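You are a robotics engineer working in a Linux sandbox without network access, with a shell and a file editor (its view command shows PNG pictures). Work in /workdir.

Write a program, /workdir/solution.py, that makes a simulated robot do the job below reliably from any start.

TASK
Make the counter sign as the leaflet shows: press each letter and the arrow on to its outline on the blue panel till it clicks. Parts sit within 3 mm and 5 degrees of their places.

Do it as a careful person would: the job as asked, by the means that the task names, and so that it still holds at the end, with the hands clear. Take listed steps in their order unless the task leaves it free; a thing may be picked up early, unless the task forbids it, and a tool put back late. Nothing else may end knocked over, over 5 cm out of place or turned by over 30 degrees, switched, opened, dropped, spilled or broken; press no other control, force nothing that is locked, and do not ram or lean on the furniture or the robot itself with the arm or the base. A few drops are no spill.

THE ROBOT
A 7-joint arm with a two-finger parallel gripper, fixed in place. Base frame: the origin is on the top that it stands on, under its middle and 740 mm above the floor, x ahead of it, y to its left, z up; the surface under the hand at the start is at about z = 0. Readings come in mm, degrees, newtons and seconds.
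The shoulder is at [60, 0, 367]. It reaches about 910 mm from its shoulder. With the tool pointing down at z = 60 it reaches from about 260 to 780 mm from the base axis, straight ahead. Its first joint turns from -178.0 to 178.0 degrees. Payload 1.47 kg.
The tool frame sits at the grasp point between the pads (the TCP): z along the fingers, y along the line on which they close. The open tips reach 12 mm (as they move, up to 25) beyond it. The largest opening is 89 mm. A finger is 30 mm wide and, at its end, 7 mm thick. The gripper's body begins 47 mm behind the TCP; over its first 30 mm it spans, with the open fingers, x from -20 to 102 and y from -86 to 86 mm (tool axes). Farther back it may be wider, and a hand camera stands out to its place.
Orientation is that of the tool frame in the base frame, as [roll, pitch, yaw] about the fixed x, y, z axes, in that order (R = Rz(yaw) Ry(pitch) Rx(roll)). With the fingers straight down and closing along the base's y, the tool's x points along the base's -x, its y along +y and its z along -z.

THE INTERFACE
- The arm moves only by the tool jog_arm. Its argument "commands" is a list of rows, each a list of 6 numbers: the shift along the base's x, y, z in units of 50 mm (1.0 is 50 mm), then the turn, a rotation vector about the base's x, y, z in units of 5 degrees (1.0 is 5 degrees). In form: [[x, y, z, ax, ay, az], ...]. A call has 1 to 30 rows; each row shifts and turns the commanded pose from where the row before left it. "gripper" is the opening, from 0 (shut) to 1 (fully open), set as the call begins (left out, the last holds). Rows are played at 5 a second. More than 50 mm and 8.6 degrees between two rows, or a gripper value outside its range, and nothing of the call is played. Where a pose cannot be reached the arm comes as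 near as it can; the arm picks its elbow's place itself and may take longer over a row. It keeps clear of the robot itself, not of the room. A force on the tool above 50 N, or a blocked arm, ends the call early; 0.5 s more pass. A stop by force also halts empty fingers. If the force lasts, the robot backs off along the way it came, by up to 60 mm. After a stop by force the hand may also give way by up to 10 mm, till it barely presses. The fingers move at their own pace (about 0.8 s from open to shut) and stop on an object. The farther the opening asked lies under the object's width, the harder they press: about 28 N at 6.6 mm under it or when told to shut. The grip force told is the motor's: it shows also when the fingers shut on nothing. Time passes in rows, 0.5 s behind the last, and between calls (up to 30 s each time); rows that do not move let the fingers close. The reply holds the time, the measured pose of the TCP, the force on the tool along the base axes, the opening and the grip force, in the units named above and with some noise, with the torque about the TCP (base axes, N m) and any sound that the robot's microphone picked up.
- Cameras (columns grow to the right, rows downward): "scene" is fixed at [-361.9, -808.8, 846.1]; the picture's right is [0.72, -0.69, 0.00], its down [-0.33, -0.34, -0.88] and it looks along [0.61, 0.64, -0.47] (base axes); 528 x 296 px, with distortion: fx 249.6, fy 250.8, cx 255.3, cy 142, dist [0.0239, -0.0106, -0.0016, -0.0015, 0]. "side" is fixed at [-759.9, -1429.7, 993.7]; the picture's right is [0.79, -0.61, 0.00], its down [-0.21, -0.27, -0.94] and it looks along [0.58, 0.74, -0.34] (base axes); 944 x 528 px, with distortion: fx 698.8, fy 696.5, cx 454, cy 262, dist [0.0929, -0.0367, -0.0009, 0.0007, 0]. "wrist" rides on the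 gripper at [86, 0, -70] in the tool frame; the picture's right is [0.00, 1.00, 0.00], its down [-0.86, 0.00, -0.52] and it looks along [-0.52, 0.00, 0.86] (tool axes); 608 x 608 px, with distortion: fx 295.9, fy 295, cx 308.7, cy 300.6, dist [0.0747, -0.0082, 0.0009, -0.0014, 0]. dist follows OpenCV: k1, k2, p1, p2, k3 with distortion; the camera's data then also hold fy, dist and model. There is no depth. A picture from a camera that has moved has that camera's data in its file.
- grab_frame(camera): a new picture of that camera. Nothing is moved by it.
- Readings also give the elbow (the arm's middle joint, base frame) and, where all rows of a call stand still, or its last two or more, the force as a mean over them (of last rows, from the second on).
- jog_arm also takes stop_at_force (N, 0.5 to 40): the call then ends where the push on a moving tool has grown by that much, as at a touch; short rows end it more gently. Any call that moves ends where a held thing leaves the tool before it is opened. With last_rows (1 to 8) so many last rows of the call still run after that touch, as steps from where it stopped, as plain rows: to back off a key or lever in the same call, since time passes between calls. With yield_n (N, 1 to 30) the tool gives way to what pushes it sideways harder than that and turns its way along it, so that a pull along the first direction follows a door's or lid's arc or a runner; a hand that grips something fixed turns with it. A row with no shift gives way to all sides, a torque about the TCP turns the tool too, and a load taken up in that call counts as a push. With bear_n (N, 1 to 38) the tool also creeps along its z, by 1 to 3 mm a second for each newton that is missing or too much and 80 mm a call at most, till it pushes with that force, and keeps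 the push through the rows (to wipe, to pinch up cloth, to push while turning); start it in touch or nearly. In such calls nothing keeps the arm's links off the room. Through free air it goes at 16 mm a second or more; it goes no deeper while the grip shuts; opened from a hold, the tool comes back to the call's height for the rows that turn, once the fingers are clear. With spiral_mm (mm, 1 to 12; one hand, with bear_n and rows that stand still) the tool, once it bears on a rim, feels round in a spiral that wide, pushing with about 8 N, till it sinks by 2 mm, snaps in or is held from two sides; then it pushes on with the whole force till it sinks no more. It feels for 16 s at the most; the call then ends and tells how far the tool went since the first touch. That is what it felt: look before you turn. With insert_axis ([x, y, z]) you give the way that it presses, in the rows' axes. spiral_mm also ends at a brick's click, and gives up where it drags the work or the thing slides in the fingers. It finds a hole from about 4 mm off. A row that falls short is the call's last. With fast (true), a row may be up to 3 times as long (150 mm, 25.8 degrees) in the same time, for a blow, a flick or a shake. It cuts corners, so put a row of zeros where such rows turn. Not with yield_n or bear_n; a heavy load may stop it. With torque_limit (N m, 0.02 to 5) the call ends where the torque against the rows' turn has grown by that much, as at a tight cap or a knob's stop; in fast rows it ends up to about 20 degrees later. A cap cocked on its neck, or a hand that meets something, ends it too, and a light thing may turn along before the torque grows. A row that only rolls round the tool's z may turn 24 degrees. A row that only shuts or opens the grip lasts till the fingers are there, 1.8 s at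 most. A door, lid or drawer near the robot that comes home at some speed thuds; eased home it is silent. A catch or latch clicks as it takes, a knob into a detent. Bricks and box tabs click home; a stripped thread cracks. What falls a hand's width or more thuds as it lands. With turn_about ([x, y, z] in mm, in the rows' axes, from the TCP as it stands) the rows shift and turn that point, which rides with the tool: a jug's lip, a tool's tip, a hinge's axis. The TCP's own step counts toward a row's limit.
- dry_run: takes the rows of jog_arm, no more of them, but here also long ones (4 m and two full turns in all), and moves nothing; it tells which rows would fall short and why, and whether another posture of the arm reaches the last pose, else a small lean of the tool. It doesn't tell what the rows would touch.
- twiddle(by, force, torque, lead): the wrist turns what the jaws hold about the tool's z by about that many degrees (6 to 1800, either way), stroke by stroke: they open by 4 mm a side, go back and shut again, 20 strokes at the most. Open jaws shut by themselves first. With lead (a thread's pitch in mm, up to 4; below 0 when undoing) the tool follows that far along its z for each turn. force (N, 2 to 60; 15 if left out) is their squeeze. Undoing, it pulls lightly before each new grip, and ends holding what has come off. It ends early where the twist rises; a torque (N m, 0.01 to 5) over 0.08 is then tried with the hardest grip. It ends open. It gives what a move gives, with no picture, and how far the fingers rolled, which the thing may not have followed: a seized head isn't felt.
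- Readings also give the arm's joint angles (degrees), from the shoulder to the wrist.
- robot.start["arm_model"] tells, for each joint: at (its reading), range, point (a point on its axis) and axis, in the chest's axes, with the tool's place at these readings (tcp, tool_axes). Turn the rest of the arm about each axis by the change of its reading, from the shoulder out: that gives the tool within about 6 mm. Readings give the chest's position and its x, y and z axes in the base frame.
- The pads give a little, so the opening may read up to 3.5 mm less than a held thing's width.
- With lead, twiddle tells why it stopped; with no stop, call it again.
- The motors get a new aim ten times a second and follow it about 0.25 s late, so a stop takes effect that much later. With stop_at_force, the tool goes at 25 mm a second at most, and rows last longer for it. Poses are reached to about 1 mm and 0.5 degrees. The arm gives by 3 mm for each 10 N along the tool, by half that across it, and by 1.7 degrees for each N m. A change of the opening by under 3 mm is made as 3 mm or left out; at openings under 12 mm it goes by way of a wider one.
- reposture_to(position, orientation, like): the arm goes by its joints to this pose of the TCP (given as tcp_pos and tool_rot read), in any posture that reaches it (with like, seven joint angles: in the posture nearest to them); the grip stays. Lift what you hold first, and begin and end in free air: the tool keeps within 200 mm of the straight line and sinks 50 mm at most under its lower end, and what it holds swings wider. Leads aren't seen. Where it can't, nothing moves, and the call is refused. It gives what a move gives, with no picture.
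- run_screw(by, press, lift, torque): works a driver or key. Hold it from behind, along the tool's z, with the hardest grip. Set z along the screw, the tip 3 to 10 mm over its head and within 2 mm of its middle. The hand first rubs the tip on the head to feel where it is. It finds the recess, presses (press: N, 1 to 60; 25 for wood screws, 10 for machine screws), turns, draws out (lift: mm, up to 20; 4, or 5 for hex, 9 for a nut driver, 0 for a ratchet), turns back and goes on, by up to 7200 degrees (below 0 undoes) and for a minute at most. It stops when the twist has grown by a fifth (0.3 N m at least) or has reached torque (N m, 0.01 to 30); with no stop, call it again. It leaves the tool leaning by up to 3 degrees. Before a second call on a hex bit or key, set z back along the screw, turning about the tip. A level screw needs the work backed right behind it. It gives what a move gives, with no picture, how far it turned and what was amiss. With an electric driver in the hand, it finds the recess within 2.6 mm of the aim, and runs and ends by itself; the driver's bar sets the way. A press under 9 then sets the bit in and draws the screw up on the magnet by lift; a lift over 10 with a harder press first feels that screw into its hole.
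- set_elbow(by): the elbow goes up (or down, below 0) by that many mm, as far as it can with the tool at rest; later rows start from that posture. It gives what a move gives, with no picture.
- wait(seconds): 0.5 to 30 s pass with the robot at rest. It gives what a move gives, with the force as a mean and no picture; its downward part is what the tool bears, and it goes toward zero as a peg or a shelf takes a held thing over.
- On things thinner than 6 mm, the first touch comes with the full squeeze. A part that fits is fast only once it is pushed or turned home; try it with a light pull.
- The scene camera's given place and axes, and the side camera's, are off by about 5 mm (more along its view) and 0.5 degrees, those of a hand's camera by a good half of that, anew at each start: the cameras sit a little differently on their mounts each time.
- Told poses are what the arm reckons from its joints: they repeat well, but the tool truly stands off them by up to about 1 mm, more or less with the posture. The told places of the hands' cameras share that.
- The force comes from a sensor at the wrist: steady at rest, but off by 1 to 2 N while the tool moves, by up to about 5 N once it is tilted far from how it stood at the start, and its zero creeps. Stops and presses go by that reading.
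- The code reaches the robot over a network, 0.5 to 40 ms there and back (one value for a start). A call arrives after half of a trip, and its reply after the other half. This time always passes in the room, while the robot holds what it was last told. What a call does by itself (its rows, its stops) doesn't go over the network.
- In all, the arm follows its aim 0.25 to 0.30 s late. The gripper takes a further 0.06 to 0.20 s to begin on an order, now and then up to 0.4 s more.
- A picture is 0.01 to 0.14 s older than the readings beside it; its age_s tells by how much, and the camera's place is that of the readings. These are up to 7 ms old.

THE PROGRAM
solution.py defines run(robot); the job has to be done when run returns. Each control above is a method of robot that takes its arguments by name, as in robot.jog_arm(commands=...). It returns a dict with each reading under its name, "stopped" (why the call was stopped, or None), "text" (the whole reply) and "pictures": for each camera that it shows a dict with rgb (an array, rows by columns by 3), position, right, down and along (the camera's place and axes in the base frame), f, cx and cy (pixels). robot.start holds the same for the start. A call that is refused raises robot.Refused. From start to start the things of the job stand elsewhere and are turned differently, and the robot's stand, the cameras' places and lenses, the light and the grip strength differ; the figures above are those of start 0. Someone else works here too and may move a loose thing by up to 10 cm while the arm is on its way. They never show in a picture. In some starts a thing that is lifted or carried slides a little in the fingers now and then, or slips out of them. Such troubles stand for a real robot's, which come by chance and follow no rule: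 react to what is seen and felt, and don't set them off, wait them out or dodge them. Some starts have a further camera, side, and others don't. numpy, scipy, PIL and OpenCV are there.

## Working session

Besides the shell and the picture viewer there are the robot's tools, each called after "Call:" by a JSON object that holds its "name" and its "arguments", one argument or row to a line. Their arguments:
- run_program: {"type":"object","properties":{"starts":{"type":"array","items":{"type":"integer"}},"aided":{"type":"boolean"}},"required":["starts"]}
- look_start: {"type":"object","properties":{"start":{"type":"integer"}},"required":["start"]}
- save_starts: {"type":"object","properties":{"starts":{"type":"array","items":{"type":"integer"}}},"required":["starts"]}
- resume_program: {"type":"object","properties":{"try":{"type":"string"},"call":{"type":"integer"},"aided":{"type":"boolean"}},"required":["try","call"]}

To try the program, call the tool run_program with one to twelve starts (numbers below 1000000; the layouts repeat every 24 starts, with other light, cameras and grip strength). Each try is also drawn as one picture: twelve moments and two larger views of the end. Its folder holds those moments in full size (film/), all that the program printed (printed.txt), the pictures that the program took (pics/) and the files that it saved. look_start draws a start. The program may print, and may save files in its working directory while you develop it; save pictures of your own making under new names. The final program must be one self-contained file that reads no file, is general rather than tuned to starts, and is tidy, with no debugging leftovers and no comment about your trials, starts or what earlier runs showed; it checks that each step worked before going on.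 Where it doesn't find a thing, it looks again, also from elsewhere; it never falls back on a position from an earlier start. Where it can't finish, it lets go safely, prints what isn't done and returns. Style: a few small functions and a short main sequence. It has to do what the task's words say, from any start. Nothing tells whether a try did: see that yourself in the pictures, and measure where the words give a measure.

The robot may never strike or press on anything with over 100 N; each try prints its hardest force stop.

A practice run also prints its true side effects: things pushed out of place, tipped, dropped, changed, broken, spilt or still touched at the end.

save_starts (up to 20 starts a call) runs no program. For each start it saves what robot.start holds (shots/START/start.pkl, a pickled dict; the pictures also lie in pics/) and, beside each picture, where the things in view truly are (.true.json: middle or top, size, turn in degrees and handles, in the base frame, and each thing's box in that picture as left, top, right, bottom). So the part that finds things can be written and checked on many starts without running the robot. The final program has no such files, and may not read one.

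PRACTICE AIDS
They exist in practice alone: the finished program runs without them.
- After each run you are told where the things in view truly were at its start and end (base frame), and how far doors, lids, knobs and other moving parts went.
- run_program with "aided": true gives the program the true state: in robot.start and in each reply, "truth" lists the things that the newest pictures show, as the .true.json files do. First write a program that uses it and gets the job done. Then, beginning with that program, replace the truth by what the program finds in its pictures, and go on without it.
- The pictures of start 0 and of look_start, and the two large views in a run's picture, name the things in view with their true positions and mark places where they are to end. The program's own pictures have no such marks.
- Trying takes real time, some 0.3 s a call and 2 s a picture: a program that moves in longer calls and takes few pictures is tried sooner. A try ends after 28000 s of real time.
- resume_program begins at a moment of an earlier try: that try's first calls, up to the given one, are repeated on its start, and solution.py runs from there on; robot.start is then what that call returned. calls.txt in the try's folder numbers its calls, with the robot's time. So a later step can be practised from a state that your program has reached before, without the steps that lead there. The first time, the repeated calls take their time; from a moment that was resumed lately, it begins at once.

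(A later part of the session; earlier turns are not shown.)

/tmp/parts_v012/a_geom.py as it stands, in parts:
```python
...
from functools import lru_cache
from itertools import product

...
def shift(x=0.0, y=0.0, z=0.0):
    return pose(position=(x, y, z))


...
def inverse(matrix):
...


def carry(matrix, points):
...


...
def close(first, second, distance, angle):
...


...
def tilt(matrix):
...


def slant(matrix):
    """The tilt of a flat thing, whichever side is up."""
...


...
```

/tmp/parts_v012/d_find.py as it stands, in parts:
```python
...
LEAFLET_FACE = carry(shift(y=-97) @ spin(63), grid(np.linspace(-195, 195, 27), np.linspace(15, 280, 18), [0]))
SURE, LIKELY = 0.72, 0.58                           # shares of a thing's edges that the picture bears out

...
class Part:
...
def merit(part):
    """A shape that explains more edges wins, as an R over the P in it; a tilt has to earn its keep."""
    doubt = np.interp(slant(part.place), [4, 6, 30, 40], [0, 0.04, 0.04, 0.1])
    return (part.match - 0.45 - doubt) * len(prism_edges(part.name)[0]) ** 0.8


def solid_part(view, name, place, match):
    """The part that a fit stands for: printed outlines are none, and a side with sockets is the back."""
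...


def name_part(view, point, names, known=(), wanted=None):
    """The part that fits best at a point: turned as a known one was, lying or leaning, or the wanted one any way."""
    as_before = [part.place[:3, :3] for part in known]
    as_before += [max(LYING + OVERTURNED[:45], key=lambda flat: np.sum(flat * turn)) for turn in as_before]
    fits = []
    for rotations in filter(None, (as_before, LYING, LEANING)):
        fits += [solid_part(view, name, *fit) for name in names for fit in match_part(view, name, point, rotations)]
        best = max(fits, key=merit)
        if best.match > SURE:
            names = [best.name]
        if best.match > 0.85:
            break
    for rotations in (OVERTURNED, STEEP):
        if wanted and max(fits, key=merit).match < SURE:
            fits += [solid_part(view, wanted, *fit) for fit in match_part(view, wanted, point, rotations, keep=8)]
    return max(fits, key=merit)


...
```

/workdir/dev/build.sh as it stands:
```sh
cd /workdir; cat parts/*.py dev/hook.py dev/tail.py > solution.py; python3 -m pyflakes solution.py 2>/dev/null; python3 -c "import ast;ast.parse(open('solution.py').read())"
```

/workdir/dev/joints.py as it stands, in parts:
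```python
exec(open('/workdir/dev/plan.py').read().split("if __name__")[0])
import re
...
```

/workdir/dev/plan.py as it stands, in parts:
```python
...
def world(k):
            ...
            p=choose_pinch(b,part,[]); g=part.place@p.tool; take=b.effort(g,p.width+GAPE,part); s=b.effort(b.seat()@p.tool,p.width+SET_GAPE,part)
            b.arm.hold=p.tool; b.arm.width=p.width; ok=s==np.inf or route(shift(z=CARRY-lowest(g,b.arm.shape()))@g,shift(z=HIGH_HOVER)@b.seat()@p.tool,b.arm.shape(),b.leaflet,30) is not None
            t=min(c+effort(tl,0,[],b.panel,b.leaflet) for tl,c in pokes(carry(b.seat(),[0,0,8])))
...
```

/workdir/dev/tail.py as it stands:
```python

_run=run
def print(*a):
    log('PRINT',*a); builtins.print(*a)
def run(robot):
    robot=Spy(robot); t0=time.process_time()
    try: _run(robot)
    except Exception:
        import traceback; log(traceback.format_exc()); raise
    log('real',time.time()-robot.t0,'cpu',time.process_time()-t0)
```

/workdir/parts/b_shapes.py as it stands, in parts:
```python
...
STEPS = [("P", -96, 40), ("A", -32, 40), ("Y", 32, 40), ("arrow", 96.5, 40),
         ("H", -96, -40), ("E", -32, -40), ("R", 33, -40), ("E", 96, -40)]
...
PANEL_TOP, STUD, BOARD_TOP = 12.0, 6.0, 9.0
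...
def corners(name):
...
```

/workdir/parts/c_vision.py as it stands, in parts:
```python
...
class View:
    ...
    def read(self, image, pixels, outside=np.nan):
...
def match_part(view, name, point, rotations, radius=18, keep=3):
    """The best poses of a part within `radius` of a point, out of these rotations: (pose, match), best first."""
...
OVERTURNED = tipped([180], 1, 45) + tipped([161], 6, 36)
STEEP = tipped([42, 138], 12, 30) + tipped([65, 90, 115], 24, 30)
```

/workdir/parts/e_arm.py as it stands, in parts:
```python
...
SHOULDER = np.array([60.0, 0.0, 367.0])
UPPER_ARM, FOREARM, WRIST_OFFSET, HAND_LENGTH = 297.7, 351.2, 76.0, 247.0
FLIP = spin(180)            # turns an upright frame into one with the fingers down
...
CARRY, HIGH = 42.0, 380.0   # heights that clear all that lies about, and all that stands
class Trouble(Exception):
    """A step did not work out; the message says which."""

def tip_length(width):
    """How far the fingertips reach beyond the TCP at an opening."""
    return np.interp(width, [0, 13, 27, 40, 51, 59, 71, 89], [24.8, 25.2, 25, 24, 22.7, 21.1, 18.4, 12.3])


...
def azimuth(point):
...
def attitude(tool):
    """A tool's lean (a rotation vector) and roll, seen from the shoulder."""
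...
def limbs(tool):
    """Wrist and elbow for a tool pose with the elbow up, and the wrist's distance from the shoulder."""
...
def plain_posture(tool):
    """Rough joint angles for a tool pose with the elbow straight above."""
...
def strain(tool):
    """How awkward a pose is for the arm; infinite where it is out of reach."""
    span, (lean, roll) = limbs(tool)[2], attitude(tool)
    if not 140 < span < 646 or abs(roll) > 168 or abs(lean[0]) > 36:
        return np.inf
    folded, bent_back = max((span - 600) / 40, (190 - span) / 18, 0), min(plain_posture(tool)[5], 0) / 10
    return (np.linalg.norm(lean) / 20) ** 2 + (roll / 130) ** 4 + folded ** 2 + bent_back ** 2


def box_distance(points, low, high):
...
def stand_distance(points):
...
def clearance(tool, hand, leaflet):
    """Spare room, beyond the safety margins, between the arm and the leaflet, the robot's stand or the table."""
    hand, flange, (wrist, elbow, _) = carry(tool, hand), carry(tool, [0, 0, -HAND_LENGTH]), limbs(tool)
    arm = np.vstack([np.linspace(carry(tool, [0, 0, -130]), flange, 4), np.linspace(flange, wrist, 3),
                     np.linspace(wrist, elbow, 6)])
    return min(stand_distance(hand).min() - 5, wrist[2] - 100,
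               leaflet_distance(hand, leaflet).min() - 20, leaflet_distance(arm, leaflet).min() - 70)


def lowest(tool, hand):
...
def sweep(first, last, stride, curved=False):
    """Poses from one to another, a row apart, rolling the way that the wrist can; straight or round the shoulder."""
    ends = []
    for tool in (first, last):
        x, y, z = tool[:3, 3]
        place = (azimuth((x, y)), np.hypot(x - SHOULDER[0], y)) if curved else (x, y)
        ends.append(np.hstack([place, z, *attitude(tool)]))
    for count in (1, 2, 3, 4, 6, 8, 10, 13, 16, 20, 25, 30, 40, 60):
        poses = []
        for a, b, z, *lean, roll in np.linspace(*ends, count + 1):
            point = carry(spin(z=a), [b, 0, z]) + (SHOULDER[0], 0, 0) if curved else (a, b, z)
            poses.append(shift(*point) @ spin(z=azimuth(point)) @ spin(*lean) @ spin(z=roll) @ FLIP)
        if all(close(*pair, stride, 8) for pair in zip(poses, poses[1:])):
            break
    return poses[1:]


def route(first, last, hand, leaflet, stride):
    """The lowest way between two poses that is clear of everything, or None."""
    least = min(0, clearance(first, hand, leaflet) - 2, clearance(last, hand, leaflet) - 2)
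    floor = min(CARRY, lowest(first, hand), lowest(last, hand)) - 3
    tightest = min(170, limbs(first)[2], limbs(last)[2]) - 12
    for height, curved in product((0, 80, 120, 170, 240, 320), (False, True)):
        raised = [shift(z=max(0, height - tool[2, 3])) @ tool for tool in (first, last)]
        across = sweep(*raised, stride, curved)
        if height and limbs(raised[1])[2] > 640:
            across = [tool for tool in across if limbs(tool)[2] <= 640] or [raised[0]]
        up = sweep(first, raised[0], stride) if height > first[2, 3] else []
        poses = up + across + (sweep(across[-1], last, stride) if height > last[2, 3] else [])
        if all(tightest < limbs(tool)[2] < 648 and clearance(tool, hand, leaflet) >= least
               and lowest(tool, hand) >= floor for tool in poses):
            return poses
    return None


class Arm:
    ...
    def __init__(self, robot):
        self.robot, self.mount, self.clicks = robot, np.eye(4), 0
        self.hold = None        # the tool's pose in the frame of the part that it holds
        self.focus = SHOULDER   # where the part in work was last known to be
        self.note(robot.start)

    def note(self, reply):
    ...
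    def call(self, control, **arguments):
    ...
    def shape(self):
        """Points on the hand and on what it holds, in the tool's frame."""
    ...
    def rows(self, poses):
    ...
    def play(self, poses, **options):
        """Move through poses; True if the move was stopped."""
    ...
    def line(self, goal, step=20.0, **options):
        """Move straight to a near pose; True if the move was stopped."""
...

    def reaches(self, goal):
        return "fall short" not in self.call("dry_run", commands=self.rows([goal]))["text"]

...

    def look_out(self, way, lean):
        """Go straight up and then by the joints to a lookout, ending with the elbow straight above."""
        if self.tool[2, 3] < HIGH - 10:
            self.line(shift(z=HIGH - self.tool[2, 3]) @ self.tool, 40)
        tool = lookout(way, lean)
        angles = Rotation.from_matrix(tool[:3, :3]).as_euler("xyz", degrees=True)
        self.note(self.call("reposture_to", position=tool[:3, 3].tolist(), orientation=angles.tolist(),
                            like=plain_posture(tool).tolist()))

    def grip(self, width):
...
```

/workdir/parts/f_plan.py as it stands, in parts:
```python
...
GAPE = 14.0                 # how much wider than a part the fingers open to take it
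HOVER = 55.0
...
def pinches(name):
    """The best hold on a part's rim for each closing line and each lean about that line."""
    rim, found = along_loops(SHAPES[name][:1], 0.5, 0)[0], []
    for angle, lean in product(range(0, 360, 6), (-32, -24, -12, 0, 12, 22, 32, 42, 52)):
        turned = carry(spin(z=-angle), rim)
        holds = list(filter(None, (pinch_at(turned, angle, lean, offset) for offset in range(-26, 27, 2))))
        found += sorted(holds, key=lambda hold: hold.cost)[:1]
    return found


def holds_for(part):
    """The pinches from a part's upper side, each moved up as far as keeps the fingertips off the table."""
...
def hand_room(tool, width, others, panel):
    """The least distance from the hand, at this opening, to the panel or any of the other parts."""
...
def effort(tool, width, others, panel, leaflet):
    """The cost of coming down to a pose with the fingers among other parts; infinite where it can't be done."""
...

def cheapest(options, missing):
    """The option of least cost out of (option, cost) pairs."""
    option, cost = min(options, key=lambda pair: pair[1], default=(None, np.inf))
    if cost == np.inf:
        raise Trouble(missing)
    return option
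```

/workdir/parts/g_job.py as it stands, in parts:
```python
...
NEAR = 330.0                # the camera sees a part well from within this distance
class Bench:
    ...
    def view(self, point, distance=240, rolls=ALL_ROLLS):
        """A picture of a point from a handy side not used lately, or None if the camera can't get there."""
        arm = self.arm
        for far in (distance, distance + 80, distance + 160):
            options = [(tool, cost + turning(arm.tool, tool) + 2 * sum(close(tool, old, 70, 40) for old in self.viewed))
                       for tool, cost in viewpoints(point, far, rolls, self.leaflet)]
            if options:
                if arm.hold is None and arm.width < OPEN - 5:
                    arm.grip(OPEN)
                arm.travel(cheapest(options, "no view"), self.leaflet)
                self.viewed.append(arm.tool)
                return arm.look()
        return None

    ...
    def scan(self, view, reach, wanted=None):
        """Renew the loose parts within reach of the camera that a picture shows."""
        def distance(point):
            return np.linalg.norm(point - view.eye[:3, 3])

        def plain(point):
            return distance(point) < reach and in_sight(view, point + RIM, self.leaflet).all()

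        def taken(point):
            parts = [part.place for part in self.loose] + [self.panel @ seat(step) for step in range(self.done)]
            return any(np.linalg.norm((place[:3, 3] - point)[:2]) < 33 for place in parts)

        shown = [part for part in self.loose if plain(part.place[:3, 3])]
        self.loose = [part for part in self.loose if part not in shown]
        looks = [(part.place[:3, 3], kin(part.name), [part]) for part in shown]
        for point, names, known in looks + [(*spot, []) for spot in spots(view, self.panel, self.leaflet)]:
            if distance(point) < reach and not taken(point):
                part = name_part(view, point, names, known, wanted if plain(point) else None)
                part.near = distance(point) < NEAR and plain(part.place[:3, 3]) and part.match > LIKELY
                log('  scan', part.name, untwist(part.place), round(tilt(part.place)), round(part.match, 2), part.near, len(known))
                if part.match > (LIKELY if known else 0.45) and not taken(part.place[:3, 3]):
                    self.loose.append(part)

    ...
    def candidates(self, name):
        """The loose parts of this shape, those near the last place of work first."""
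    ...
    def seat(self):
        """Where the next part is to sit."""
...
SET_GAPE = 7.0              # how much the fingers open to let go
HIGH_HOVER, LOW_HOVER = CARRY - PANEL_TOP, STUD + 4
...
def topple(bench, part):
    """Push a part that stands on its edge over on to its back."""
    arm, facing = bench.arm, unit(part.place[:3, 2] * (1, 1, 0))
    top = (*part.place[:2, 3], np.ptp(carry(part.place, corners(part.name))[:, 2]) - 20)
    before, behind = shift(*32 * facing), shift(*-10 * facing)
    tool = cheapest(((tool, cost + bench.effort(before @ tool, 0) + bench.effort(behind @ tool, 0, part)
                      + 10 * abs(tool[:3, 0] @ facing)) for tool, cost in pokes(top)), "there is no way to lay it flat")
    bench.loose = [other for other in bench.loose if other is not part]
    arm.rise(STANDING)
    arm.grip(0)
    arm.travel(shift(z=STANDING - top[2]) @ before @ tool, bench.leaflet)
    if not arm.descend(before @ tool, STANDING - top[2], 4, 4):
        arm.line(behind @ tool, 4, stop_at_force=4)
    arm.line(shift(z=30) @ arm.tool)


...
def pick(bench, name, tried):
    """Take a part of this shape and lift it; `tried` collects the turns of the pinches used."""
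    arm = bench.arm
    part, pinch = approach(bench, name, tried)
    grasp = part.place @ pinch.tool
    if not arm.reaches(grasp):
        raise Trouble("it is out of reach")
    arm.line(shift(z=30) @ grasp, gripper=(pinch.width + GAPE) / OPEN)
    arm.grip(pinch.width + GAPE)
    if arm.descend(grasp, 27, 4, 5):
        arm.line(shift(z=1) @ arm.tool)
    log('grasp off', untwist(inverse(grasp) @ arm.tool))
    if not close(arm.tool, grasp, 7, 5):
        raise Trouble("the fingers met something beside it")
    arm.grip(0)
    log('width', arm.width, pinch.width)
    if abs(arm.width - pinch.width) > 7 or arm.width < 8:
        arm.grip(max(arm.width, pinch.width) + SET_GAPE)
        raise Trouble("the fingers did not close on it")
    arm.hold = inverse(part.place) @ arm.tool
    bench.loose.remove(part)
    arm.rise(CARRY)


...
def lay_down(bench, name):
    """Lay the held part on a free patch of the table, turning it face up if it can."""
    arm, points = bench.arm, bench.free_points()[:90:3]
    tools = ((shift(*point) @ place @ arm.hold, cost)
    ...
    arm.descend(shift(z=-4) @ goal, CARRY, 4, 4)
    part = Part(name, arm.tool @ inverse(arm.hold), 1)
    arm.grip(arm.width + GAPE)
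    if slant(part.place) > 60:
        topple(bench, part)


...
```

View /tmp/m.png

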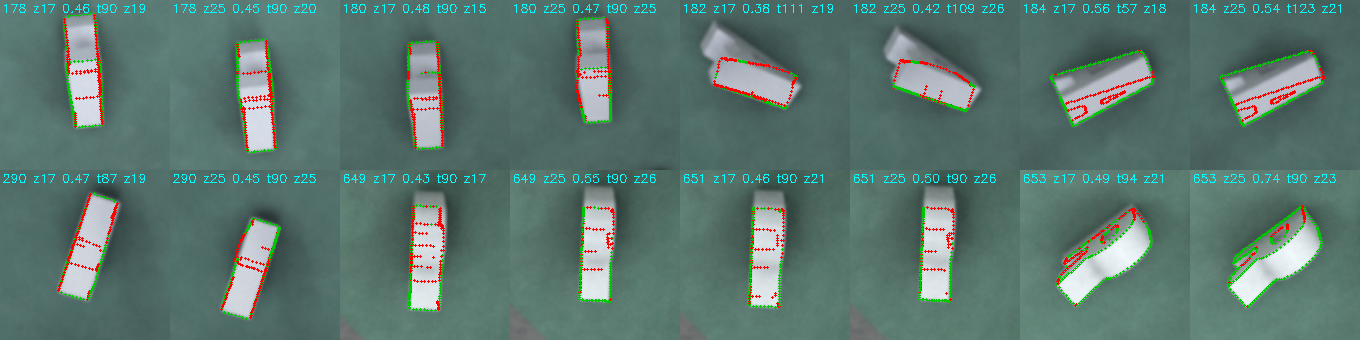

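```bash
cd /workdir; python3 - <<'E'
import re
def sub(f,a,b):
    s=open(f).read(); assert s.count(a)==1,(f,a,s.count(a)); open(f,'w').write(s.replace(a,b))
def cut(f,a,b,new=''):
    s=open(f).read(); i=s.index(a); j=s.index(b,i); open(f,'w').write(s[:i]+new+s[j:])
sub('parts/d_find.py','[4, 6, 30, 40], [0, 0.04, 0.04, 0.1])','[4, 6, 30, 40, 70, 80], [0, 0.04, 0.04, 0.1, 0.1, 0])')
sub('parts/d_find.py','''SURE, LIKELY = 0.72, 0.58                           # shares''','''SURE, LIKELY, FAINT = 0.72, 0.58, 0.43              # shares''')
sub('parts/d_find.py','''    for rotations in (OVERTURNED, STEEP):
        if wanted and max(fits, key=merit).match < SURE:
            fits += [solid_part(view, wanted, *fit) for fit in match_part(view, wanted, point, rotations, keep=8)]
''','''    for rotations, middle in ((OVERTURNED, point), (STEEP, point + (0, 0, 7))):
        if wanted and max(fits, key=merit).match < SURE:
            fits += [solid_part(view, wanted, *fit) for fit in match_part(view, wanted, middle, rotations, keep=8)]
''')
sub('parts/g_job.py','''                part.near = distance(point) < NEAR and plain(part.place[:3, 3]) and part.match > LIKELY
''','''                enough = FAINT if slant(part.place) > 70 else LIKELY       # a part on its rim shows few edges
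                part.near = distance(point) < NEAR and plain(part.place[:3, 3]) and part.match > enough
''')
sub('parts/g_job.py','(LIKELY if known else 0.45)','(enough if known else FAINT)')
sub('parts/g_job.py','''    top = (*part.place[:2, 3], np.ptp(carry(part.place, corners(part.name))[:, 2]) - 20)
''','''    top = (*part.place[:2, 3], 26 + np.clip(lowest(part.place, corners(part.name)), 0, PANEL_TOP))
''')
sub('parts/g_job.py','''    part = Part(name, arm.tool @ inverse(arm.hold), 1)
    arm.grip(arm.width + GAPE)
    if slant(part.place) > 60:
        topple(bench, part)
''','''    place = arm.tool @ inverse(arm.hold)
    arm.grip(arm.width + GAPE)
    if slant(place) > 60:
        topple(bench, Part(name, shift(z=-lowest(place, corners(name))) @ place, 1))
''')
sub('parts/e_arm.py','''UPPER_ARM, FOREARM''','''MAST = np.array([-100.0, 175.0])
UPPER_ARM, FOREARM''')
sub('parts/e_arm.py','''    return min(stand_distance(hand).min() - 5, wrist[2] - 100,
''','''    return min(stand_distance(hand).min() - 5, wrist[2] - 100, np.linalg.norm(elbow[:2] - MAST) - 135,
''')
sub('parts/e_arm.py','''def route(first, last, hand, leaflet, stride):
    """The lowest way between two poses that is clear of everything, or None."""''','''def routes(first, last, hand, leaflet, stride):
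    """The ways between two poses that are clear of everything, low ones first."""''')
sub('parts/e_arm.py','''            return poses
    return None
''','''            yield poses
''')
cut('parts/e_arm.py','    def reaches(self, goal):','    def look_out','''    def reaches(self, poses):
        """Whether the arm could move through these poses."""
        some = poses[::-len(poses) // 30][::-1]
        return "fall short" not in self.call("dry_run", commands=self.rows(some))["text"]

    def way_to(self, goal, leaflet):
        """A clear way to a pose, if possible one that the robot knows it can follow."""
        ways = []
        for poses in islice(routes(self.tool, goal, self.shape(), leaflet, 45 if self.hold is None else 30), 5):
            if self.reaches(poses):
                return poses
            ways.append(poses)
        return cheapest(((poses, len(poses)) for poses in ways), "there is no clear way")

    def travel(self, goal, leaflet):
        """Go to a pose clear of everything, keeping the elbow above the arm and the joints unwound."""
        if self.hold is None and (self.stuck or np.abs(self.joints[[2, 4]]).max() > 65):
            self.look_out(np.clip(azimuth(self.tool[:3, 3]), -90, 90), 0)
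        self.stuck = True
        poses = self.way_to(goal, leaflet)
        for piece in np.array_split(poses, len(poses) // 9 + 1):
            if self.play(list(piece)):
                raise Trouble("the arm was stopped on its way")
            if np.linalg.norm(self.elbow - limbs(self.tool)[1]) > 70:
                self.note(self.call("set_elbow", by=250))
            if not close(self.tool, piece[-1], 4, 2):
                self.line(piece[-1])
            if not close(self.tool, piece[-1], 20, 8):
                raise Trouble("a pose is out of reach")
        self.stuck = False

''')
sub('parts/e_arm.py','''        self.focus = SHOULDER ''','''        self.stuck = False      # the last way could not be followed to its end
        self.focus = SHOULDER ''')
sub('parts/e_arm.py','''                self.hold = None
                raise Trouble("the part slipped''','''                self.hold, self.stuck = None, False
                raise Trouble("the part slipped''')
sub('parts/g_job.py','arm.reaches(grasp)','arm.reaches([grasp])')
sub('parts/a_geom.py','import product','import islice, product')
cut('parts/f_plan.py','def cheapest','\n\n\n' if False else 'return option\n',''); sub('parts/f_plan.py','\n\nreturn option\n','')
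sub('parts/e_arm.py','''def tip_length''','''def cheapest(options, missing):
    """The option of least cost out of (option, cost) pairs."""
    option, cost = min(options, key=lambda pair: pair[1], default=(None, np.inf))
    if cost == np.inf:
        raise Trouble(missing)
    return option


def tip_length''')
sub('parts/g_job.py','''                arm.travel(cheapest(options, "no view"), self.leaflet)
                self.viewed.append(arm.tool)
''','''                self.viewed.append(cheapest(options, "no view"))
                arm.travel(self.viewed[-1], self.leaflet)
''')
sub('dev/plan.py',"route(shift(z=CARRY-lowest(g,b.arm.shape()))@g,shift(z=HIGH_HOVER)@b.seat()@p.tool,b.arm.shape(),b.leaflet,30) is not None","next(routes(shift(z=CARRY-lowest(g,b.arm.shape()))@g,shift(z=HIGH_HOVER)@b.seat()@p.tool,b.arm.shape(),b.leaflet,30),None) is not None")
E
tail -8 parts/f_plan.py; python3 -c "
for n in (1,29,30,31,61,100): 
    p=list(range(n)); s=p[::-len(p)//30][::-1]; print(n,len(s),s[-1])"
grep -h "scan" runs/01[23]*/log.txt | awk '{t=$(NF-3); if (t>70 && t<110) print}' | awk '{print $2,$3,$4,$5,$6,$(NF-3),$(NF-2)}' | sort | uniq | head -50; python3 dev/plan.py $(seq 0 23) | cut -c1-150
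```

```text
                yield tool, strain(tool) + max(30 - spare, 0) / 30


def turning(first, last):
    """The cost of rolling the hand from one pose to another."""
    return abs(attitude(first)[1] - attitude(last)[1]) / 300


1 1 0
29 29 28
30 30 29
31 16 30
61 21 60
100 25 99
A [ 379.25 47.15 19.37 90 0.46
A [ 379.99 47.36 16.76 94 0.39
A [ 391.15 -479.1 16.47 88 0.37
A [377.66 47.43 18.56 122.95 96 0.49
A [379.92 47.43 17.46 107.79 87 0.5
A [380.35 54.12 17.33 73.89 96 0.46
A [385.67 58.89 15.5 -26.35 90 0.48
A [385.95 59.28 19.42 41.76 92 0.41
A [584.42 125.49 21.78 -52.95 92 0.52
E [ 474.5 -199.24 19.02 90 0.67
E [ 494.31 -212.87 19.04 90 0.72
E [535.14 -1.8 15.31 -25.3 90 0.23
E [538.07 141.55 18.94 -19.15 90 0.73
E [550.82 137.53 15.83 118.84 96 0.58
E [576.5 120.73 17.12 114.26 90 0.73
H [580.02 128.87 17.95 -40.34 92 0.46
H [583.78 126.94 19.67 -47.67 90 0.57
H [583.86 126.92 19.72 -47.7 90 0.57
H [586.21 125.5 18.84 -46.51 90 0.59
P [ 380.76 49.41 16.41 89 0.49
P [ 404.46 -432.39 16.98 94 0.38
P [ 502.8 -180.21 13.86 90 0.82
P [ 503.14 -181.1 16.63 90 0.57
R [262.88 319.48 21.85 -66.17 90 0.72
Y [ 258.59 -451.49 17.79 88 0.28
Y [ 326.5 -328.27 15.52 94 0.29
Y [ 484.1 -219.24 10.69 95 0.56
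Y [ 485.97 -218.18 13.03 90 0.56
Y [ 486.2 -222.4 14.95 71 0.41
Y [ 486.27 -218.35 13.37 91 0.79
Y [ 486.42 -218.78 21.78 91 0.51
Y [ 490.03 -325.51 16.77 85 0.25
Y [ 490.27 -326.04 16.72 85 0.28
Y [ 490.5 -326.56 15.59 89 0.28
Y [ 492.12 -230.4 14.94 92 0.46
Y [ 492.15 -230.73 15.2 92 0.46
Y [ 553.27 -225.09 13.31 90 0.65
arrow [ 428.94 24.19 19.27 89 0.62
arrow [397.98 32.42 20.13 -52.66 90 0.75
arrow [398.04 30.97 20.21 29.03 88 0.5
arrow [427.63 25.21 17.43 66.8 74 0.47
0 P:12 1/1/0 | A~:0 1/0/0 | Y:0 0/0/0 | a:0 0/0/0 | H~:12 2/3/3 | E:0 0/1/1 | R:0 0/0/0 | E:0 1/0/0
1 P:0 0/0/0 | A:0 0/0/0 | Y:24 4/1/0 | a:0 1/0/0 | H:0 0/0/0 | E:0 1/0/0 | R:32 4/4/0 | E:0 0/1/0
2 P:0 0/0/0 | A:0 0/0/0 | Y:24 2/1/0 | a:0 0/0/0 | H:12 4/0/0 | E:12 1/1/0 | R:32 4/3/0 | E:0 1/0/0
3 P:0 1/0/0 | A:0 0/0/0 | Y:0 0/0/0 | a:0 0/0/0 | H~:52 4/inf/0 | E:22 2/2/0 | R:12 0/0/0 | E:0 0/0/0
4 P:0 0/0/0 | A:0 0/1/0 | Y:0 1/0/0 | a~:12 1/3/0 | H:22 1/inf/0 | E:12 1/1/0 | R:22 4/3/0 | E:0 0/0/0
5 P:0 0/0/0 | A:0 0/1/0 | Y:0 0/0/0 | a:0 0/0/0 | H:0 0/0/0 | E:0 0/1/0 | R:0 0/0/0 | E~:0 1/0/0
6 P:0 0/0/0 | A:0 0/1/0 | Y:0 0/0/0 | a~:12 1/0/0 | H~:12 1/2/3 | E:0 0/2/0 | R~:0 1/0/0 | E:0 1/0/0
7 P:0 0/0/0 | A:0 1/0/0 | Y:0 0/1/0 | a:0 0/0/0 | H:22 1/1/0 | E:12 1/0/0 | R:12 0/1/0 | E:0 0/0/0
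8 P:0 0/0/0 | A:0 0/0/0 | Y:12 0/0/0 | a:0 0/0/0 | H: NONE[ 808. -284.   16.] | E:12 1/0/0 | R:12 0/0/0 | E:0 0/0/0
9 P:0 0/0/0 | A:0 0/0/0 | Y:0 0/0/0 | a:0 0/0/0 | H:22 2/1/0 | E:22 2/1/0 | R:0 0/0/0 | E:0 0/1/0
10 P:0 0/0/0 | A~:0 1/0/0 | Y:0 0/0/0 | a~:0 1/0/0 | H:0 0/0/0 | E:0 0/0/0 | R:12 1/0/1 | E:12 1/1/4
11 P:0 0/0/0 | A:0 1/0/0 | Y:12 0/0/0 | a:0 1/0/0 | H~:12 1/2/0 | E:12 0/0/0 | R:12 4/0/0 | E:0 0/1/0
12 P:0 0/0/0 | A:0 0/0/0 | Y~:52 4/inf/0 | a:0 0/0/0 | H:22 2/11/0 | E:0 0/0/0 | R:24 2/2/0 | E:0 1/0/0
13 P:0 0/0/0 | A:0 0/0/0 | Y:12 0/0/0 | a~:0 1/0/0 | H:0 0/0/0 | E~:12 0/0/0 | R:12 0/0/0 | E:0 0/0/0
14 P:0 1/0/0 | A:0 0/1/0 | Y:12 1/0/0 | a:0 0/1/0 | H:32 4/4/0 | E:12 2/2/0 | R:12 1/0/0 | E:0 0/0/0
15 P:0 0/0/0 | A:0 2/0/0 | Y:0 0/0/0 | a:12 1/1/0 | H:0 0/0/0 | E~:12 0/0/0 | R:12 1/0/0 | E:0 0/0/0
16 P:12 0/0/0 | A:0 0/0/0 | Y~:0 4/0/0 | a:12 0/0/0 | H:32 3/27/0 | E:22 2/2/0 | R:32 4/3/0 | E:0 1/0/0
17 P:0 0/0/0 | A:0 0/2/0 | Y:0 0/0/0 | a:0 0/0/0 | H~:32 3/4/0 | E:0 0/0/0 | R:12 1/0/0 | E~:12 0/0/0
18 P:0 0/0/0 | A:0 0/0/0 | Y:12 1/0/0 | a:0 0/0/0 | H:0 0/0/0 | E:0 0/0/0 | R:0 0/2/0 | E:0 0/0/0
19 P:32 3/3/0 | A:0 0/0/0 | Y:0 0/2/0 | a:0 0/0/0 | H:12 1/0/0 | E:12 1/0/0 | R:0 1/1/0 | E~:12 0/0/0
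20 P:0 0/1/0 | A:0 0/0/0 | Y:12 1/1/0 | a:0 0/1/0 | H:22 2/3/0 | E~:32 1/3/0 | R:12 0/0/0 | E:0 0/1/0
21 P:0 0/0/0 | A:0 0/2/0 | Y:22 4/2/0 | a:12 0/3/0 | H:22 2/2/0 | E~:32 1/10/0 | R:24 4/1/0 | E:12 1/2/0
22 P:0 0/0/0 | A:0 0/0/0 | Y:0 0/0/0 | a~:0 1/0/0 | H:0 0/0/0 | E:0 1/0/0 | R:0 0/0/0 | E:12 1/0/0
23 P~:12 1/1/0 | A:0 0/0/0 | Y~:24 1/2/0 | a:0 0/0/0 | H:42 5/inf/0 | E:22 2/2/0 | R:0 0/0/0 | E:0 0/1/0
```

```bash
cd /workdir; python3 - <<'E'
def sub(f,a,b):
    s=open(f).read(); assert s.count(a)==1,(f,a,s.count(a)); open(f,'w').write(s.replace(a,b))
sub('parts/e_arm.py',''' or abs(lean[0]) > 36:
        return np.inf
    folded, bent_back = max((span - 600) / 40, (190 - span) / 18, 0), min(plain_posture(tool)[5], 0) / 10
    return (np.linalg.norm(lean) / 20) ** 2 + (roll / 130) ** 4 + folded ** 2 + bent_back ** 2
''',''':
        return np.inf
    excess = [(span - 600) / 40, (190 - span) / 18, (abs(lean[0]) - 32) / 4, -plain_posture(tool)[5] / 10]
    return (np.linalg.norm(lean) / 20) ** 2 + (roll / 130) ** 4 + np.sum(np.maximum(excess, 0) ** 2)
''')
E
cat > /tmp/t.py <<'E'
exec(open('/workdir/dev/plan.py').read().split("if __name__")[0])
for k,st in ((3,4),(8,4),(12,2),(23,4),(16,4),(4,4),(21,5)):
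    b=world(k)
    for n,_,_ in STEPS[:st]: b.loose.remove(b.candidates(n)[0])
    b.done=st; part=b.candidates(STEPS[st][0])[0]; rows=[]
    for p in holds_for(part):
        g=part.place@p.tool; e=b.effort(g,p.width+GAPE,part)
        if e<np.inf: rows.append((e+p.cost,e,p.turn,round(slant(p.tool)),round(p.cost,1),*[np.round(a) for a in attitude(g)],round(limbs(shift(z=HOVER)@g)[2]),round(limbs(g)[2]),round(hand_room(g,p.width+GAPE,[q for q in b.loose if q is not part],b.panel),1),round(b.effort(b.seat()@p.tool,p.width+SET_GAPE,part),1)))
    print(k,part.name,part.place[:3,3],tilt(part.place).round(),len(rows))
    for r in sorted(rows,key=lambda r:r[0])[:5]: print('   ',round(r[1],1),*r[2:])
E
python3 /tmp/t.py
```

```text
3 H [ 806. -347.   15.] 18.0 3
    3.9 192 52 2.3 [ 13. -35.   0.] 5.0 614 626 5.0 20.9
    5.3 186 52 1.8 [  8. -35.   0.] -0.0 612 624 2.5 16.7
    7.3 168 52 2.3 [ -7. -33.   0.] -16.0 616 628 1.0 8.9
8 H [ 808. -284.   16.] 18.0 0
12 Y [234. -16.  14.] 18.0 6
    3.8 300 52 1.8 [-32.  13.  -0.] -119.0 211 227 24.3 31.9
    3.2 270 42 3.2 [-10.  23.   0.] -146.0 225 234 42.0 5.9
    0.9 90 32 6.5 [-4. 15. -0.] 34.0 181 192 26.0 2.6
    4.7 270 52 3.2 [-15.  31.   0.] -147.0 270 280 36.0 15.9
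    6.6 270 32 3.3 [-4. 15.  0.] -146.0 181 192 41.2 3.3
23 H [ 382. -763.   17.] 0.0 2
    5.1 270 42 0.6 [ -2. -42.   0.] -3.0 618 632 22.9 6.2
    8.4 270 52 0.6 [ -3. -52.  -0.] -3.0 607 626 13.1 25.0
16 H [ 766. -363.   17.] 0.0 19
    2.7 0 32 0.8 [ 12. -30.   0.] 23.0 602 613 30.2 27.1
    1.8 354 22 1.7 [  6. -21.   0.] 17.0 622 630 36.6 9.6
    2.1 6 22 1.7 [ 11. -19.  -0.] 29.0 629 637 36.6 12.4
    2.6 354 32 1.8 [  9. -31.   0.] 17.0 594 606 30.1 23.9
    2.7 6 32 1.8 [ 15. -28.  -0.] 29.0 604 615 30.1 30.9
4 H [ 733. -359.   17.] 0.0 5
    1.3 90 22 0.3 [  0. -22.  -0.] 1.0 603 612 38.0 inf
    1.6 90 12 0.0 [  0. -12.  -0.] 1.0 639 645 42.8 inf
    2.6 90 32 0.5 [  1. -32.  -0.] 1.0 575 587 31.3 inf
    5.6 90 42 0.6 [  1. -42.  -0.] 1.0 554 570 22.9 inf
    13.7 90 52 0.6 [  1. -52.   0.] 1.0 545 566 13.1 inf
21 E [260.  72.  17.] 0.0 39
    3.1 0 22 0.3 [-22.   2.   0.] -95.0 167 186 9.5 2.7
    0.4 84 12 3.1 [ 2. 12. -0.] -11.0 206 217 29.1 1.4
    3.2 0 32 0.5 [-32.   3.  -0.] -95.0 192 211 9.8 4.0
    1.4 36 12 2.6 [10.  6. -0.] -58.0 172 188 35.5 inf
    2.0 216 22 2.2 [19. 12.  0.] 122.0 204 218 33.8 5.9
```

```bash
cd /workdir; sed -i 's/(-32, -24, -12, 0, 12, 22, 32, 42, 52)/(-32, -24, -12, 0, 12, 22, 32, 42, 52, 62)/' parts/f_plan.py; python3 dev/plan.py 3 8 12 23 | cut -c1-150; sh dev/build.sh
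```

```text
3 P:0 1/0/0 | A:0 0/0/0 | Y:0 0/0/0 | a:0 0/0/0 | H~:52 4/21/0 | E:22 2/2/0 | R:12 0/0/0 | E:0 0/0/0
8 P:0 0/0/0 | A:0 0/0/0 | Y:12 0/0/0 | a:0 0/0/0 | H~:62 6/inf/0 | E:12 1/0/0 | R:12 0/0/0 | E:0 0/0/0
12 P:0 0/0/0 | A:0 0/0/0 | Y~:52 4/32/0 | a:0 0/0/0 | H:22 2/11/0 | E:0 0/0/0 | R:24 2/2/0 | E:0 1/0/0
23 P~:12 1/1/0 | A:0 0/0/0 | Y~:24 1/2/0 | a:0 0/0/0 | H:42 5/6/0 | E:22 2/2/0 | R:0 0/0/0 | E:0 0/1/0
```

Call:
{"name": "run_program", "arguments": {
  "starts": [56,58,59,60,61,62,75,78]
}}

```text
start 56: the program ran to its end; ended at 539 s after 465 calls; force stops 0; side effects: none; picture: runs/014_start56/film.png
truly, at the start (base frame, mm): blue sign panel middle [520.0, -48.0, 9.0], turned 150.0 degrees; letter p middle [725.0, -176.0, 17.0], turned 166.0 degrees; letter a middle [640.0, -273.0, 17.0], turned 134.0 degrees; letter y middle [285.0, 27.0, 18.0], turned -170.0 degrees; sign arrow middle [359.0, 205.0, 17.0], turned 37.0 degrees; letter h middle [808.0, -284.0, 16.0], turned -151.0 degrees; letter e middle [715.0, -299.0, 17.0], turned 80.0 degrees; letter r middle [245.0, 132.0, 17.0], turned 130.0 degrees; letter e middle [370.0, 131.0, 17.0], turned 127.0 degrees; right letter board middle [308.0, 131.0, 5.0], turned 135.0 degrees
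truly, at the end (base frame, mm): blue sign panel middle [519.0, -49.0, 9.0], turned 150.0 degrees; letter p middle [583.0, -131.0, 20.0], turned 150.0 degrees; letter a middle [527.0, -99.0, 20.0], turned 150.0 degrees; letter y middle [472.0, -67.0, 20.0], turned 150.0 degrees; sign arrow middle [416.0, -35.0, 20.0], turned 150.0 degrees; letter h middle [623.0, -62.0, 20.0], turned -30.0 degrees; letter e middle [567.0, -30.0, 20.0], turned 150.0 degrees; letter r middle [511.0, 2.0, 20.0], turned 150.0 degrees; letter e middle [456.0, 34.0, 20.0], turned 150.0 degrees; right letter board middle [308.0, 131.0, 5.0], turned 135.0 degrees; counter sign leaflet middle [274.0, -265.0, 133.0], turned 140.0 degrees; left letter board middle [702.0, -267.0, 5.0], turned 141.0 degrees
truly, parts that move: brown spares carton left bottom flap turns from 90 (shut) to 0 (open) degrees: 0 at the start, 0 to 0 on the way, 0 at the end; brown spares carton front bottom flap turns from 90 (shut) to 0 (open) degrees: 0 at the start, 0 to 0 on the way, 0 at the end; brown spares carton back bottom flap turns from 90 (shut) to 0 (open) degrees: 0 at the start, 0 to 0 on the way, 0 at the end
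H: it cannot be seated as it is held
H: the part slipped out of the fingers
H: the part slipped out of the fingers
E: it does not stay where it is seen
E: it does not stay where it is seen
R: the part slipped out of the fingers
The sign is made: all parts have clicked home.

start 58: the program ran to its end; ended at 383 s after 308 calls; force stops 0; side effects: none; picture: runs/014_start58/film.png
truly, at the start (base frame, mm): blue sign panel middle [271.0, 209.0, 9.0], turned -93.0 degrees; letter p middle [246.0, 431.0, 17.0], turned -82.0 degrees; letter a middle [238.0, 580.0, 13.0], turned 49.0 degrees; letter y middle [328.0, -4.0, 17.0], turned -110.0 degrees; sign arrow middle [249.0, -173.0, 15.0], turned -97.0 degrees; letter h middle [197.0, 498.0, 17.0], turned -169.0 degrees; letter e middle [370.0, 539.0, 17.0], turned -128.0 degrees; letter r middle [238.0, -106.0, 17.0], turned -79.0 degrees; letter e middle [246.0, -31.0, 17.0], turned -98.0 degrees; left letter board middle [290.0, 475.0, 5.0], turned -90.0 degrees
truly, at the end (base frame, mm): blue sign panel middle [272.0, 208.0, 9.0], turned -93.0 degrees; letter p middle [317.0, 301.0, 20.0], turned -93.0 degrees; letter a middle [313.0, 237.0, 20.0], turned -93.0 degrees; letter y middle [310.0, 173.0, 20.0], turned -93.0 degrees; sign arrow middle [306.0, 109.0, 20.0], turned -92.0 degrees; letter h middle [237.0, 306.0, 20.0], turned -93.0 degrees; letter e middle [233.0, 242.0, 20.0], turned -93.0 degrees; letter r middle [230.0, 177.0, 20.0], turned -93.0 degrees; letter e middle [226.0, 114.0, 20.0], turned -93.0 degrees; counter sign leaflet middle [558.0, 121.0, 133.0], turned -85.0 degrees; left letter board middle [290.0, 475.0, 5.0], turned -90.0 degrees; right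 letter board middle [290.0, -75.0, 5.0], turned -90.0 degrees
truly, parts that move: brown spares carton left bottom flap turns from 90 (shut) to 0 (open) degrees: 0 at the start, 0 to 0 on the way, 0 at the end; brown spares carton front bottom flap turns from 90 (shut) to 0 (open) degrees: 0 at the start, 0 to 0 on the way, 0 at the end; brown spares carton back bottom flap turns from 90 (shut) to 0 (open) degrees: 0 at the start, 0 to 0 on the way, 0 at the end
The sign is made: all parts have clicked home.

start 59: the program ran to its end; ended at 390 s after 313 calls; force stops 0; side effects: none; picture: runs/014_start59/film.png
truly, at the start (base frame, mm): blue sign panel middle [506.0, -62.0, 9.0], turned 132.0 degrees; letter p middle [658.0, -203.0, 17.0], turned -127.0 degrees; letter a middle [604.0, -259.0, 17.0], turned -80.0 degrees; letter y middle [293.0, 53.0, 17.0], turned -161.0 degrees; sign arrow middle [319.0, 220.0, 17.0], turned -120.0 degrees; letter h middle [726.0, -152.0, 16.0], turned 4.0 degrees; letter e middle [681.0, -335.0, 17.0], turned 114.0 degrees; letter r middle [223.0, 92.0, 17.0], turned 135.0 degrees; letter e middle [387.0, 144.0, 17.0], turned 64.0 degrees; right letter board middle [301.0, 125.0, 5.0], turned 136.0 degrees
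truly, at the end (base frame, mm): blue sign panel middle [506.0, -62.0, 9.0], turned 132.0 degrees; letter p middle [540.0, -160.0, 20.0], turned 132.0 degrees; letter a middle [498.0, -112.0, 20.0], turned 132.0 degrees; letter y middle [455.0, -65.0, 20.0], turned 132.0 degrees; sign arrow middle [412.0, -16.0, 20.0], turned 132.0 degrees; letter h middle [600.0, -107.0, 20.0], turned -48.0 degrees; letter e middle [557.0, -59.0, 20.0], turned 132.0 degrees; letter r middle [514.0, -11.0, 20.0], turned 132.0 degrees; letter e middle [472.0, 36.0, 20.0], turned 132.0 degrees; counter sign leaflet middle [276.0, -213.0, 133.0], turned 138.0 degrees; left letter board middle [696.0, -258.0, 5.0], turned 135.0 degrees; right letter board middle [301.0, 125.0, 5.0], turned 136.0 degrees
truly, parts that move: brown spares carton left bottom flap turns from 90 (shut) to 0 (open) degrees: 0 at the start, 0 to 0 on the way, 0 at the end; brown spares carton front bottom flap turns from 90 (shut) to 0 (open) degrees: 0 at the start, 0 to 0 on the way, 0 at the end; brown spares carton back bottom flap turns from 90 (shut) to 0 (open) degrees: 0 at the start, 0 to 0 on the way, 0 at the end
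The sign is made: all parts have clicked home.

start 60: the program ran to its end; ended at 389 s after 320 calls; force stops 0; side effects: none; picture: runs/014_start60/film.png
truly, at the start (base frame, mm): blue sign panel middle [483.0, -97.0, 9.0], turned -40.0 degrees; letter p middle [688.0, -270.0, 17.0], turned 62.0 degrees; letter a middle [580.0, -319.0, 17.0], turned -2.0 degrees; letter y middle [234.0, -16.0, 14.0], turned -60.0 degrees; sign arrow middle [278.0, 176.0, 17.0], turned -101.0 degrees; letter h middle [764.0, -312.0, 17.0], turned -21.0 degrees; letter e middle [644.0, -395.0, 17.0], turned -161.0 degrees; letter r middle [209.0, 96.0, 17.0], turned 130.0 degrees; letter e middle [334.0, 95.0, 17.0], turned 127.0 degrees; counter sign leaflet middle [263.0, -242.0, 133.0], turned 134.0 degrees; left letter board middle [674.0, -311.0, 5.0], turned 127.0 degrees
truly, at the end (base frame, mm): blue sign panel middle [483.0, -97.0, 9.0], turned -40.0 degrees; letter p middle [435.0, -5.0, 20.0], turned -40.0 degrees; letter a middle [484.0, -46.0, 20.0], turned -40.0 degrees; letter y middle [533.0, -87.0, 20.0], turned -40.0 degrees; sign arrow middle [582.0, -128.0, 20.0], turned -40.0 degrees; letter h middle [383.0, -66.0, 20.0], turned -40.0 degrees; letter e middle [531.0, -189.0, 20.0], turned -40.0 degrees; letter r middle [482.0, -149.0, 20.0], turned -40.0 degrees; letter e middle [432.0, -107.0, 20.0], turned -40.0 degrees; counter sign leaflet middle [263.0, -242.0, 133.0], turned 134.0 degrees; right letter board middle [272.0, 95.0, 5.0], turned 135.0 degrees; left letter board middle [674.0, -311.0, 5.0], turned 127.0 degrees
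truly, parts that move: brown spares carton back bottom flap turns from 90 (shut) to 0 (open) degrees: 0 at the start, 0 to 0 on the way, 0 at the end; brown spares carton left bottom flap turns from 90 (shut) to 0 (open) degrees: 0 at the start, 0 to 0 on the way, 0 at the end; brown spares carton front bottom flap turns from 90 (shut) to 0 (open) degrees: 0 at the start, 0 to 0 on the way, 0 at the end
The sign is made: all parts have clicked home.

start 61: the program ran to its end; ended at 405 s after 317 calls; force stops 0; side effects: none; picture: runs/014_start61/film.png
truly, at the start (base frame, mm): blue sign panel middle [459.0, 36.0, 9.0], turned 125.0 degrees; letter p middle [646.0, -79.0, 17.0], turned -108.0 degrees; letter a middle [591.0, -216.0, 17.0], turned -132.0 degrees; letter y middle [248.0, 137.0, 17.0], turned -165.0 degrees; sign arrow middle [198.0, 298.0, 15.0], turned -105.0 degrees; letter h middle [691.0, -157.0, 17.0], turned 83.0 degrees; letter e middle [614.0, -313.0, 15.0], turned -165.0 degrees; letter r middle [191.0, 187.0, 17.0], turned -143.0 degrees; letter e middle [298.0, 188.0, 17.0], turned -126.0 degrees; right letter board middle [237.0, 201.0, 5.0], turned 135.0 degrees
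truly, at the end (base frame, mm): blue sign panel middle [459.0, 36.0, 9.0], turned 125.0 degrees; letter p middle [482.0, -65.0, 20.0], turned 125.0 degrees; letter a middle [445.0, -13.0, 20.0], turned 125.0 degrees; letter y middle [408.0, 39.0, 20.0], turned 125.0 degrees; sign arrow middle [371.0, 92.0, 20.0], turned 125.0 degrees; letter h middle [547.0, -19.0, 20.0], turned -55.0 degrees; letter e middle [510.0, 33.0, 20.0], turned 125.0 degrees; letter r middle [473.0, 86.0, 20.0], turned 125.0 degrees; letter e middle [436.0, 138.0, 20.0], turned 125.0 degrees; counter sign leaflet middle [316.0, -229.0, 133.0], turned 127.0 degrees; left letter board middle [626.0, -186.0, 5.0], turned 137.0 degrees; right letter board middle [237.0, 201.0, 5.0], turned 135.0 degrees
truly, parts that move: brown spares carton left bottom flap turns from 90 (shut) to 0 (open) degrees: 0 at the start, 0 to 0 on the way, 0 at the end; brown spares carton back bottom flap turns from 90 (shut) to 0 (open) degrees: 0 at the start, 0 to 0 on the way, 0 at the end; brown spares carton front bottom flap turns from 90 (shut) to 0 (open) degrees: 0 at the start, 0 to 0 on the way, 0 at the end; brown spares carton right bottom flap turns from 90 (shut) to 0 (open) degrees: -0 at the start, -0 to -0 on the way, -0 at the end
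The sign is made: all parts have clicked home.

start 62: the program ran to its end; ended at 456 s after 375 calls; force stops 0; side effects: none; picture: runs/014_start62/film.png
truly, at the start (base frame, mm): blue sign panel middle [522.0, -112.0, 9.0], turned -53.0 degrees; letter p middle [754.0, -202.0, 17.0], turned 68.0 degrees; letter a middle [671.0, -281.0, 17.0], turned 120.0 degrees; letter y middle [285.0, 28.0, 17.0], turned -123.0 degrees; sign arrow middle [349.0, 153.0, 17.0], turned 140.0 degrees; letter h middle [808.0, -335.0, 17.0], turned 64.0 degrees; letter e middle [725.0, -404.0, 17.0], turned 61.0 degrees; letter r middle [273.0, 112.0, 17.0], turned 127.0 degrees; letter e middle [398.0, 104.0, 17.0], turned 124.0 degrees; right letter board middle [336.0, 108.0, 5.0], turned 132.0 degrees; counter sign leaflet middle [380.0, -340.0, 133.0], turned 132.0 degrees
truly, at the end (base frame, mm): blue sign panel middle [523.0, -113.0, 9.0], turned -53.0 degrees; letter p middle [498.0, -12.0, 20.0], turned -53.0 degrees; letter a middle [536.0, -63.0, 20.0], turned -53.0 degrees; letter y middle [574.0, -114.0, 20.0], turned -53.0 degrees; sign arrow middle [613.0, -166.0, 20.0], turned -53.0 degrees; letter h middle [434.0, -59.0, 20.0], turned 127.0 degrees; letter e middle [548.0, -214.0, 20.0], turned -53.0 degrees; letter r middle [511.0, -163.0, 20.0], turned -53.0 degrees; letter e middle [472.0, -111.0, 20.0], turned -53.0 degrees; counter sign leaflet middle [380.0, -340.0, 133.0], turned 132.0 degrees; left letter board middle [732.0, -290.0, 5.0], turned 127.0 degrees; right letter board middle [336.0, 108.0, 5.0], turned 132.0 degrees
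P: it is not seen in the fingers
E: the part slipped out of the fingers
The sign is made: all parts have clicked home.

start 75: the program ran to its end; ended at 449 s after 366 calls; force stops 0; side effects: none; picture: runs/014_start75/film.png
truly, at the start (base frame, mm): blue sign panel middle [583.0, -85.0, 9.0], turned 34.0 degrees; letter p middle [728.0, -225.0, 17.0], turned 137.0 degrees; letter a middle [658.0, -304.0, 17.0], turned -62.0 degrees; letter y middle [335.0, -14.0, 17.0], turned 74.0 degrees; sign arrow middle [360.0, 168.0, 17.0], turned 114.0 degrees; letter h middle [806.0, -347.0, 15.0], turned 152.0 degrees; letter e middle [735.0, -385.0, 17.0], turned 158.0 degrees; letter r middle [286.0, 69.0, 17.0], turned 92.0 degrees; letter e middle [432.0, 108.0, 17.0], turned -38.0 degrees; counter sign leaflet middle [351.0, -284.0, 133.0], turned 129.0 degrees; right letter board middle [338.0, 78.0, 5.0], turned 133.0 degrees
truly, at the end (base frame, mm): blue sign panel middle [583.0, -86.0, 9.0], turned 34.0 degrees; letter p middle [482.0, -107.0, 20.0], turned 34.0 degrees; letter a middle [535.0, -71.0, 20.0], turned 34.0 degrees; letter y middle [587.0, -35.0, 20.0], turned 34.0 degrees; sign arrow middle [641.0, 2.0, 20.0], turned 35.0 degrees; letter h middle [527.0, -173.0, 20.0], turned -146.0 degrees; letter e middle [685.0, -65.0, 20.0], turned 34.0 degrees; letter r middle [633.0, -100.0, 20.0], turned 34.0 degrees; letter e middle [580.0, -137.0, 20.0], turned 34.0 degrees; left letter board middle [721.0, -287.0, 5.0], turned 129.0 degrees; counter sign leaflet middle [351.0, -284.0, 133.0], turned 129.0 degrees; right letter board middle [338.0, 78.0, 5.0], turned 133.0 degrees
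truly, parts that move: brown spares carton left bottom flap turns from 90 (shut) to 0 (open) degrees: 0 at the start, 0 to 0 on the way, 0 at the end; brown spares carton back bottom flap turns from 90 (shut) to 0 (open) degrees: 0 at the start, 0 to 0 on the way, 0 at the end; brown spares carton front bottom flap turns from 90 (shut) to 0 (open) degrees: 0 at the start, 0 to 0 on the way, 0 at the end
H: it cannot be seated as it is held
The sign is made: all parts have clicked home.

start 78: the program ran to its end; ended at 472 s after 367 calls; force stops 0; side effects: none; picture: runs/014_start78/film.png
truly, at the start (base frame, mm): blue sign panel middle [372.0, 46.0, 9.0], turned -33.0 degrees; letter p middle [563.0, 148.0, 17.0], turned 126.0 degrees; letter a middle [634.0, 101.0, 17.0], turned 159.0 degrees; letter y middle [267.0, -235.0, 17.0], turned 147.0 degrees; sign arrow middle [102.0, -205.0, 14.0], turned -45.0 degrees; letter h middle [546.0, 269.0, 16.0], turned 155.0 degrees; letter e middle [640.0, 302.0, 17.0], turned 152.0 degrees; letter r middle [144.0, -255.0, 14.0], turned -146.0 degrees; letter e middle [312.0, -174.0, 17.0], turned -148.0 degrees; left letter board middle [612.0, 202.0, 5.0], turned -135.0 degrees
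truly, at the end (base frame, mm): blue sign panel middle [372.0, 46.0, 9.0], turned -33.0 degrees; letter p middle [313.0, 132.0, 20.0], turned -33.0 degrees; letter a middle [367.0, 97.0, 20.0], turned -33.0 degrees; letter y middle [420.0, 62.0, 20.0], turned -33.0 degrees; sign arrow middle [474.0, 26.0, 20.0], turned -33.0 degrees; letter h middle [269.0, 65.0, 20.0], turned -33.0 degrees; letter e middle [430.0, -40.0, 20.0], turned -33.0 degrees; letter r middle [377.0, -6.0, 20.0], turned -33.0 degrees; letter e middle [323.0, 30.0, 20.0], turned -33.0 degrees; counter sign leaflet middle [577.0, -193.0, 133.0], turned -140.0 degrees; left letter board middle [612.0, 202.0, 5.0], turned -135.0 degrees; right letter board middle [236.0, -207.0, 5.0], turned -141.0 degrees
Y: the fingers did not close on it
E: the part slipped out of the fingers
R: the part slipped out of the fingers
The sign is made: all parts have clicked home.
```

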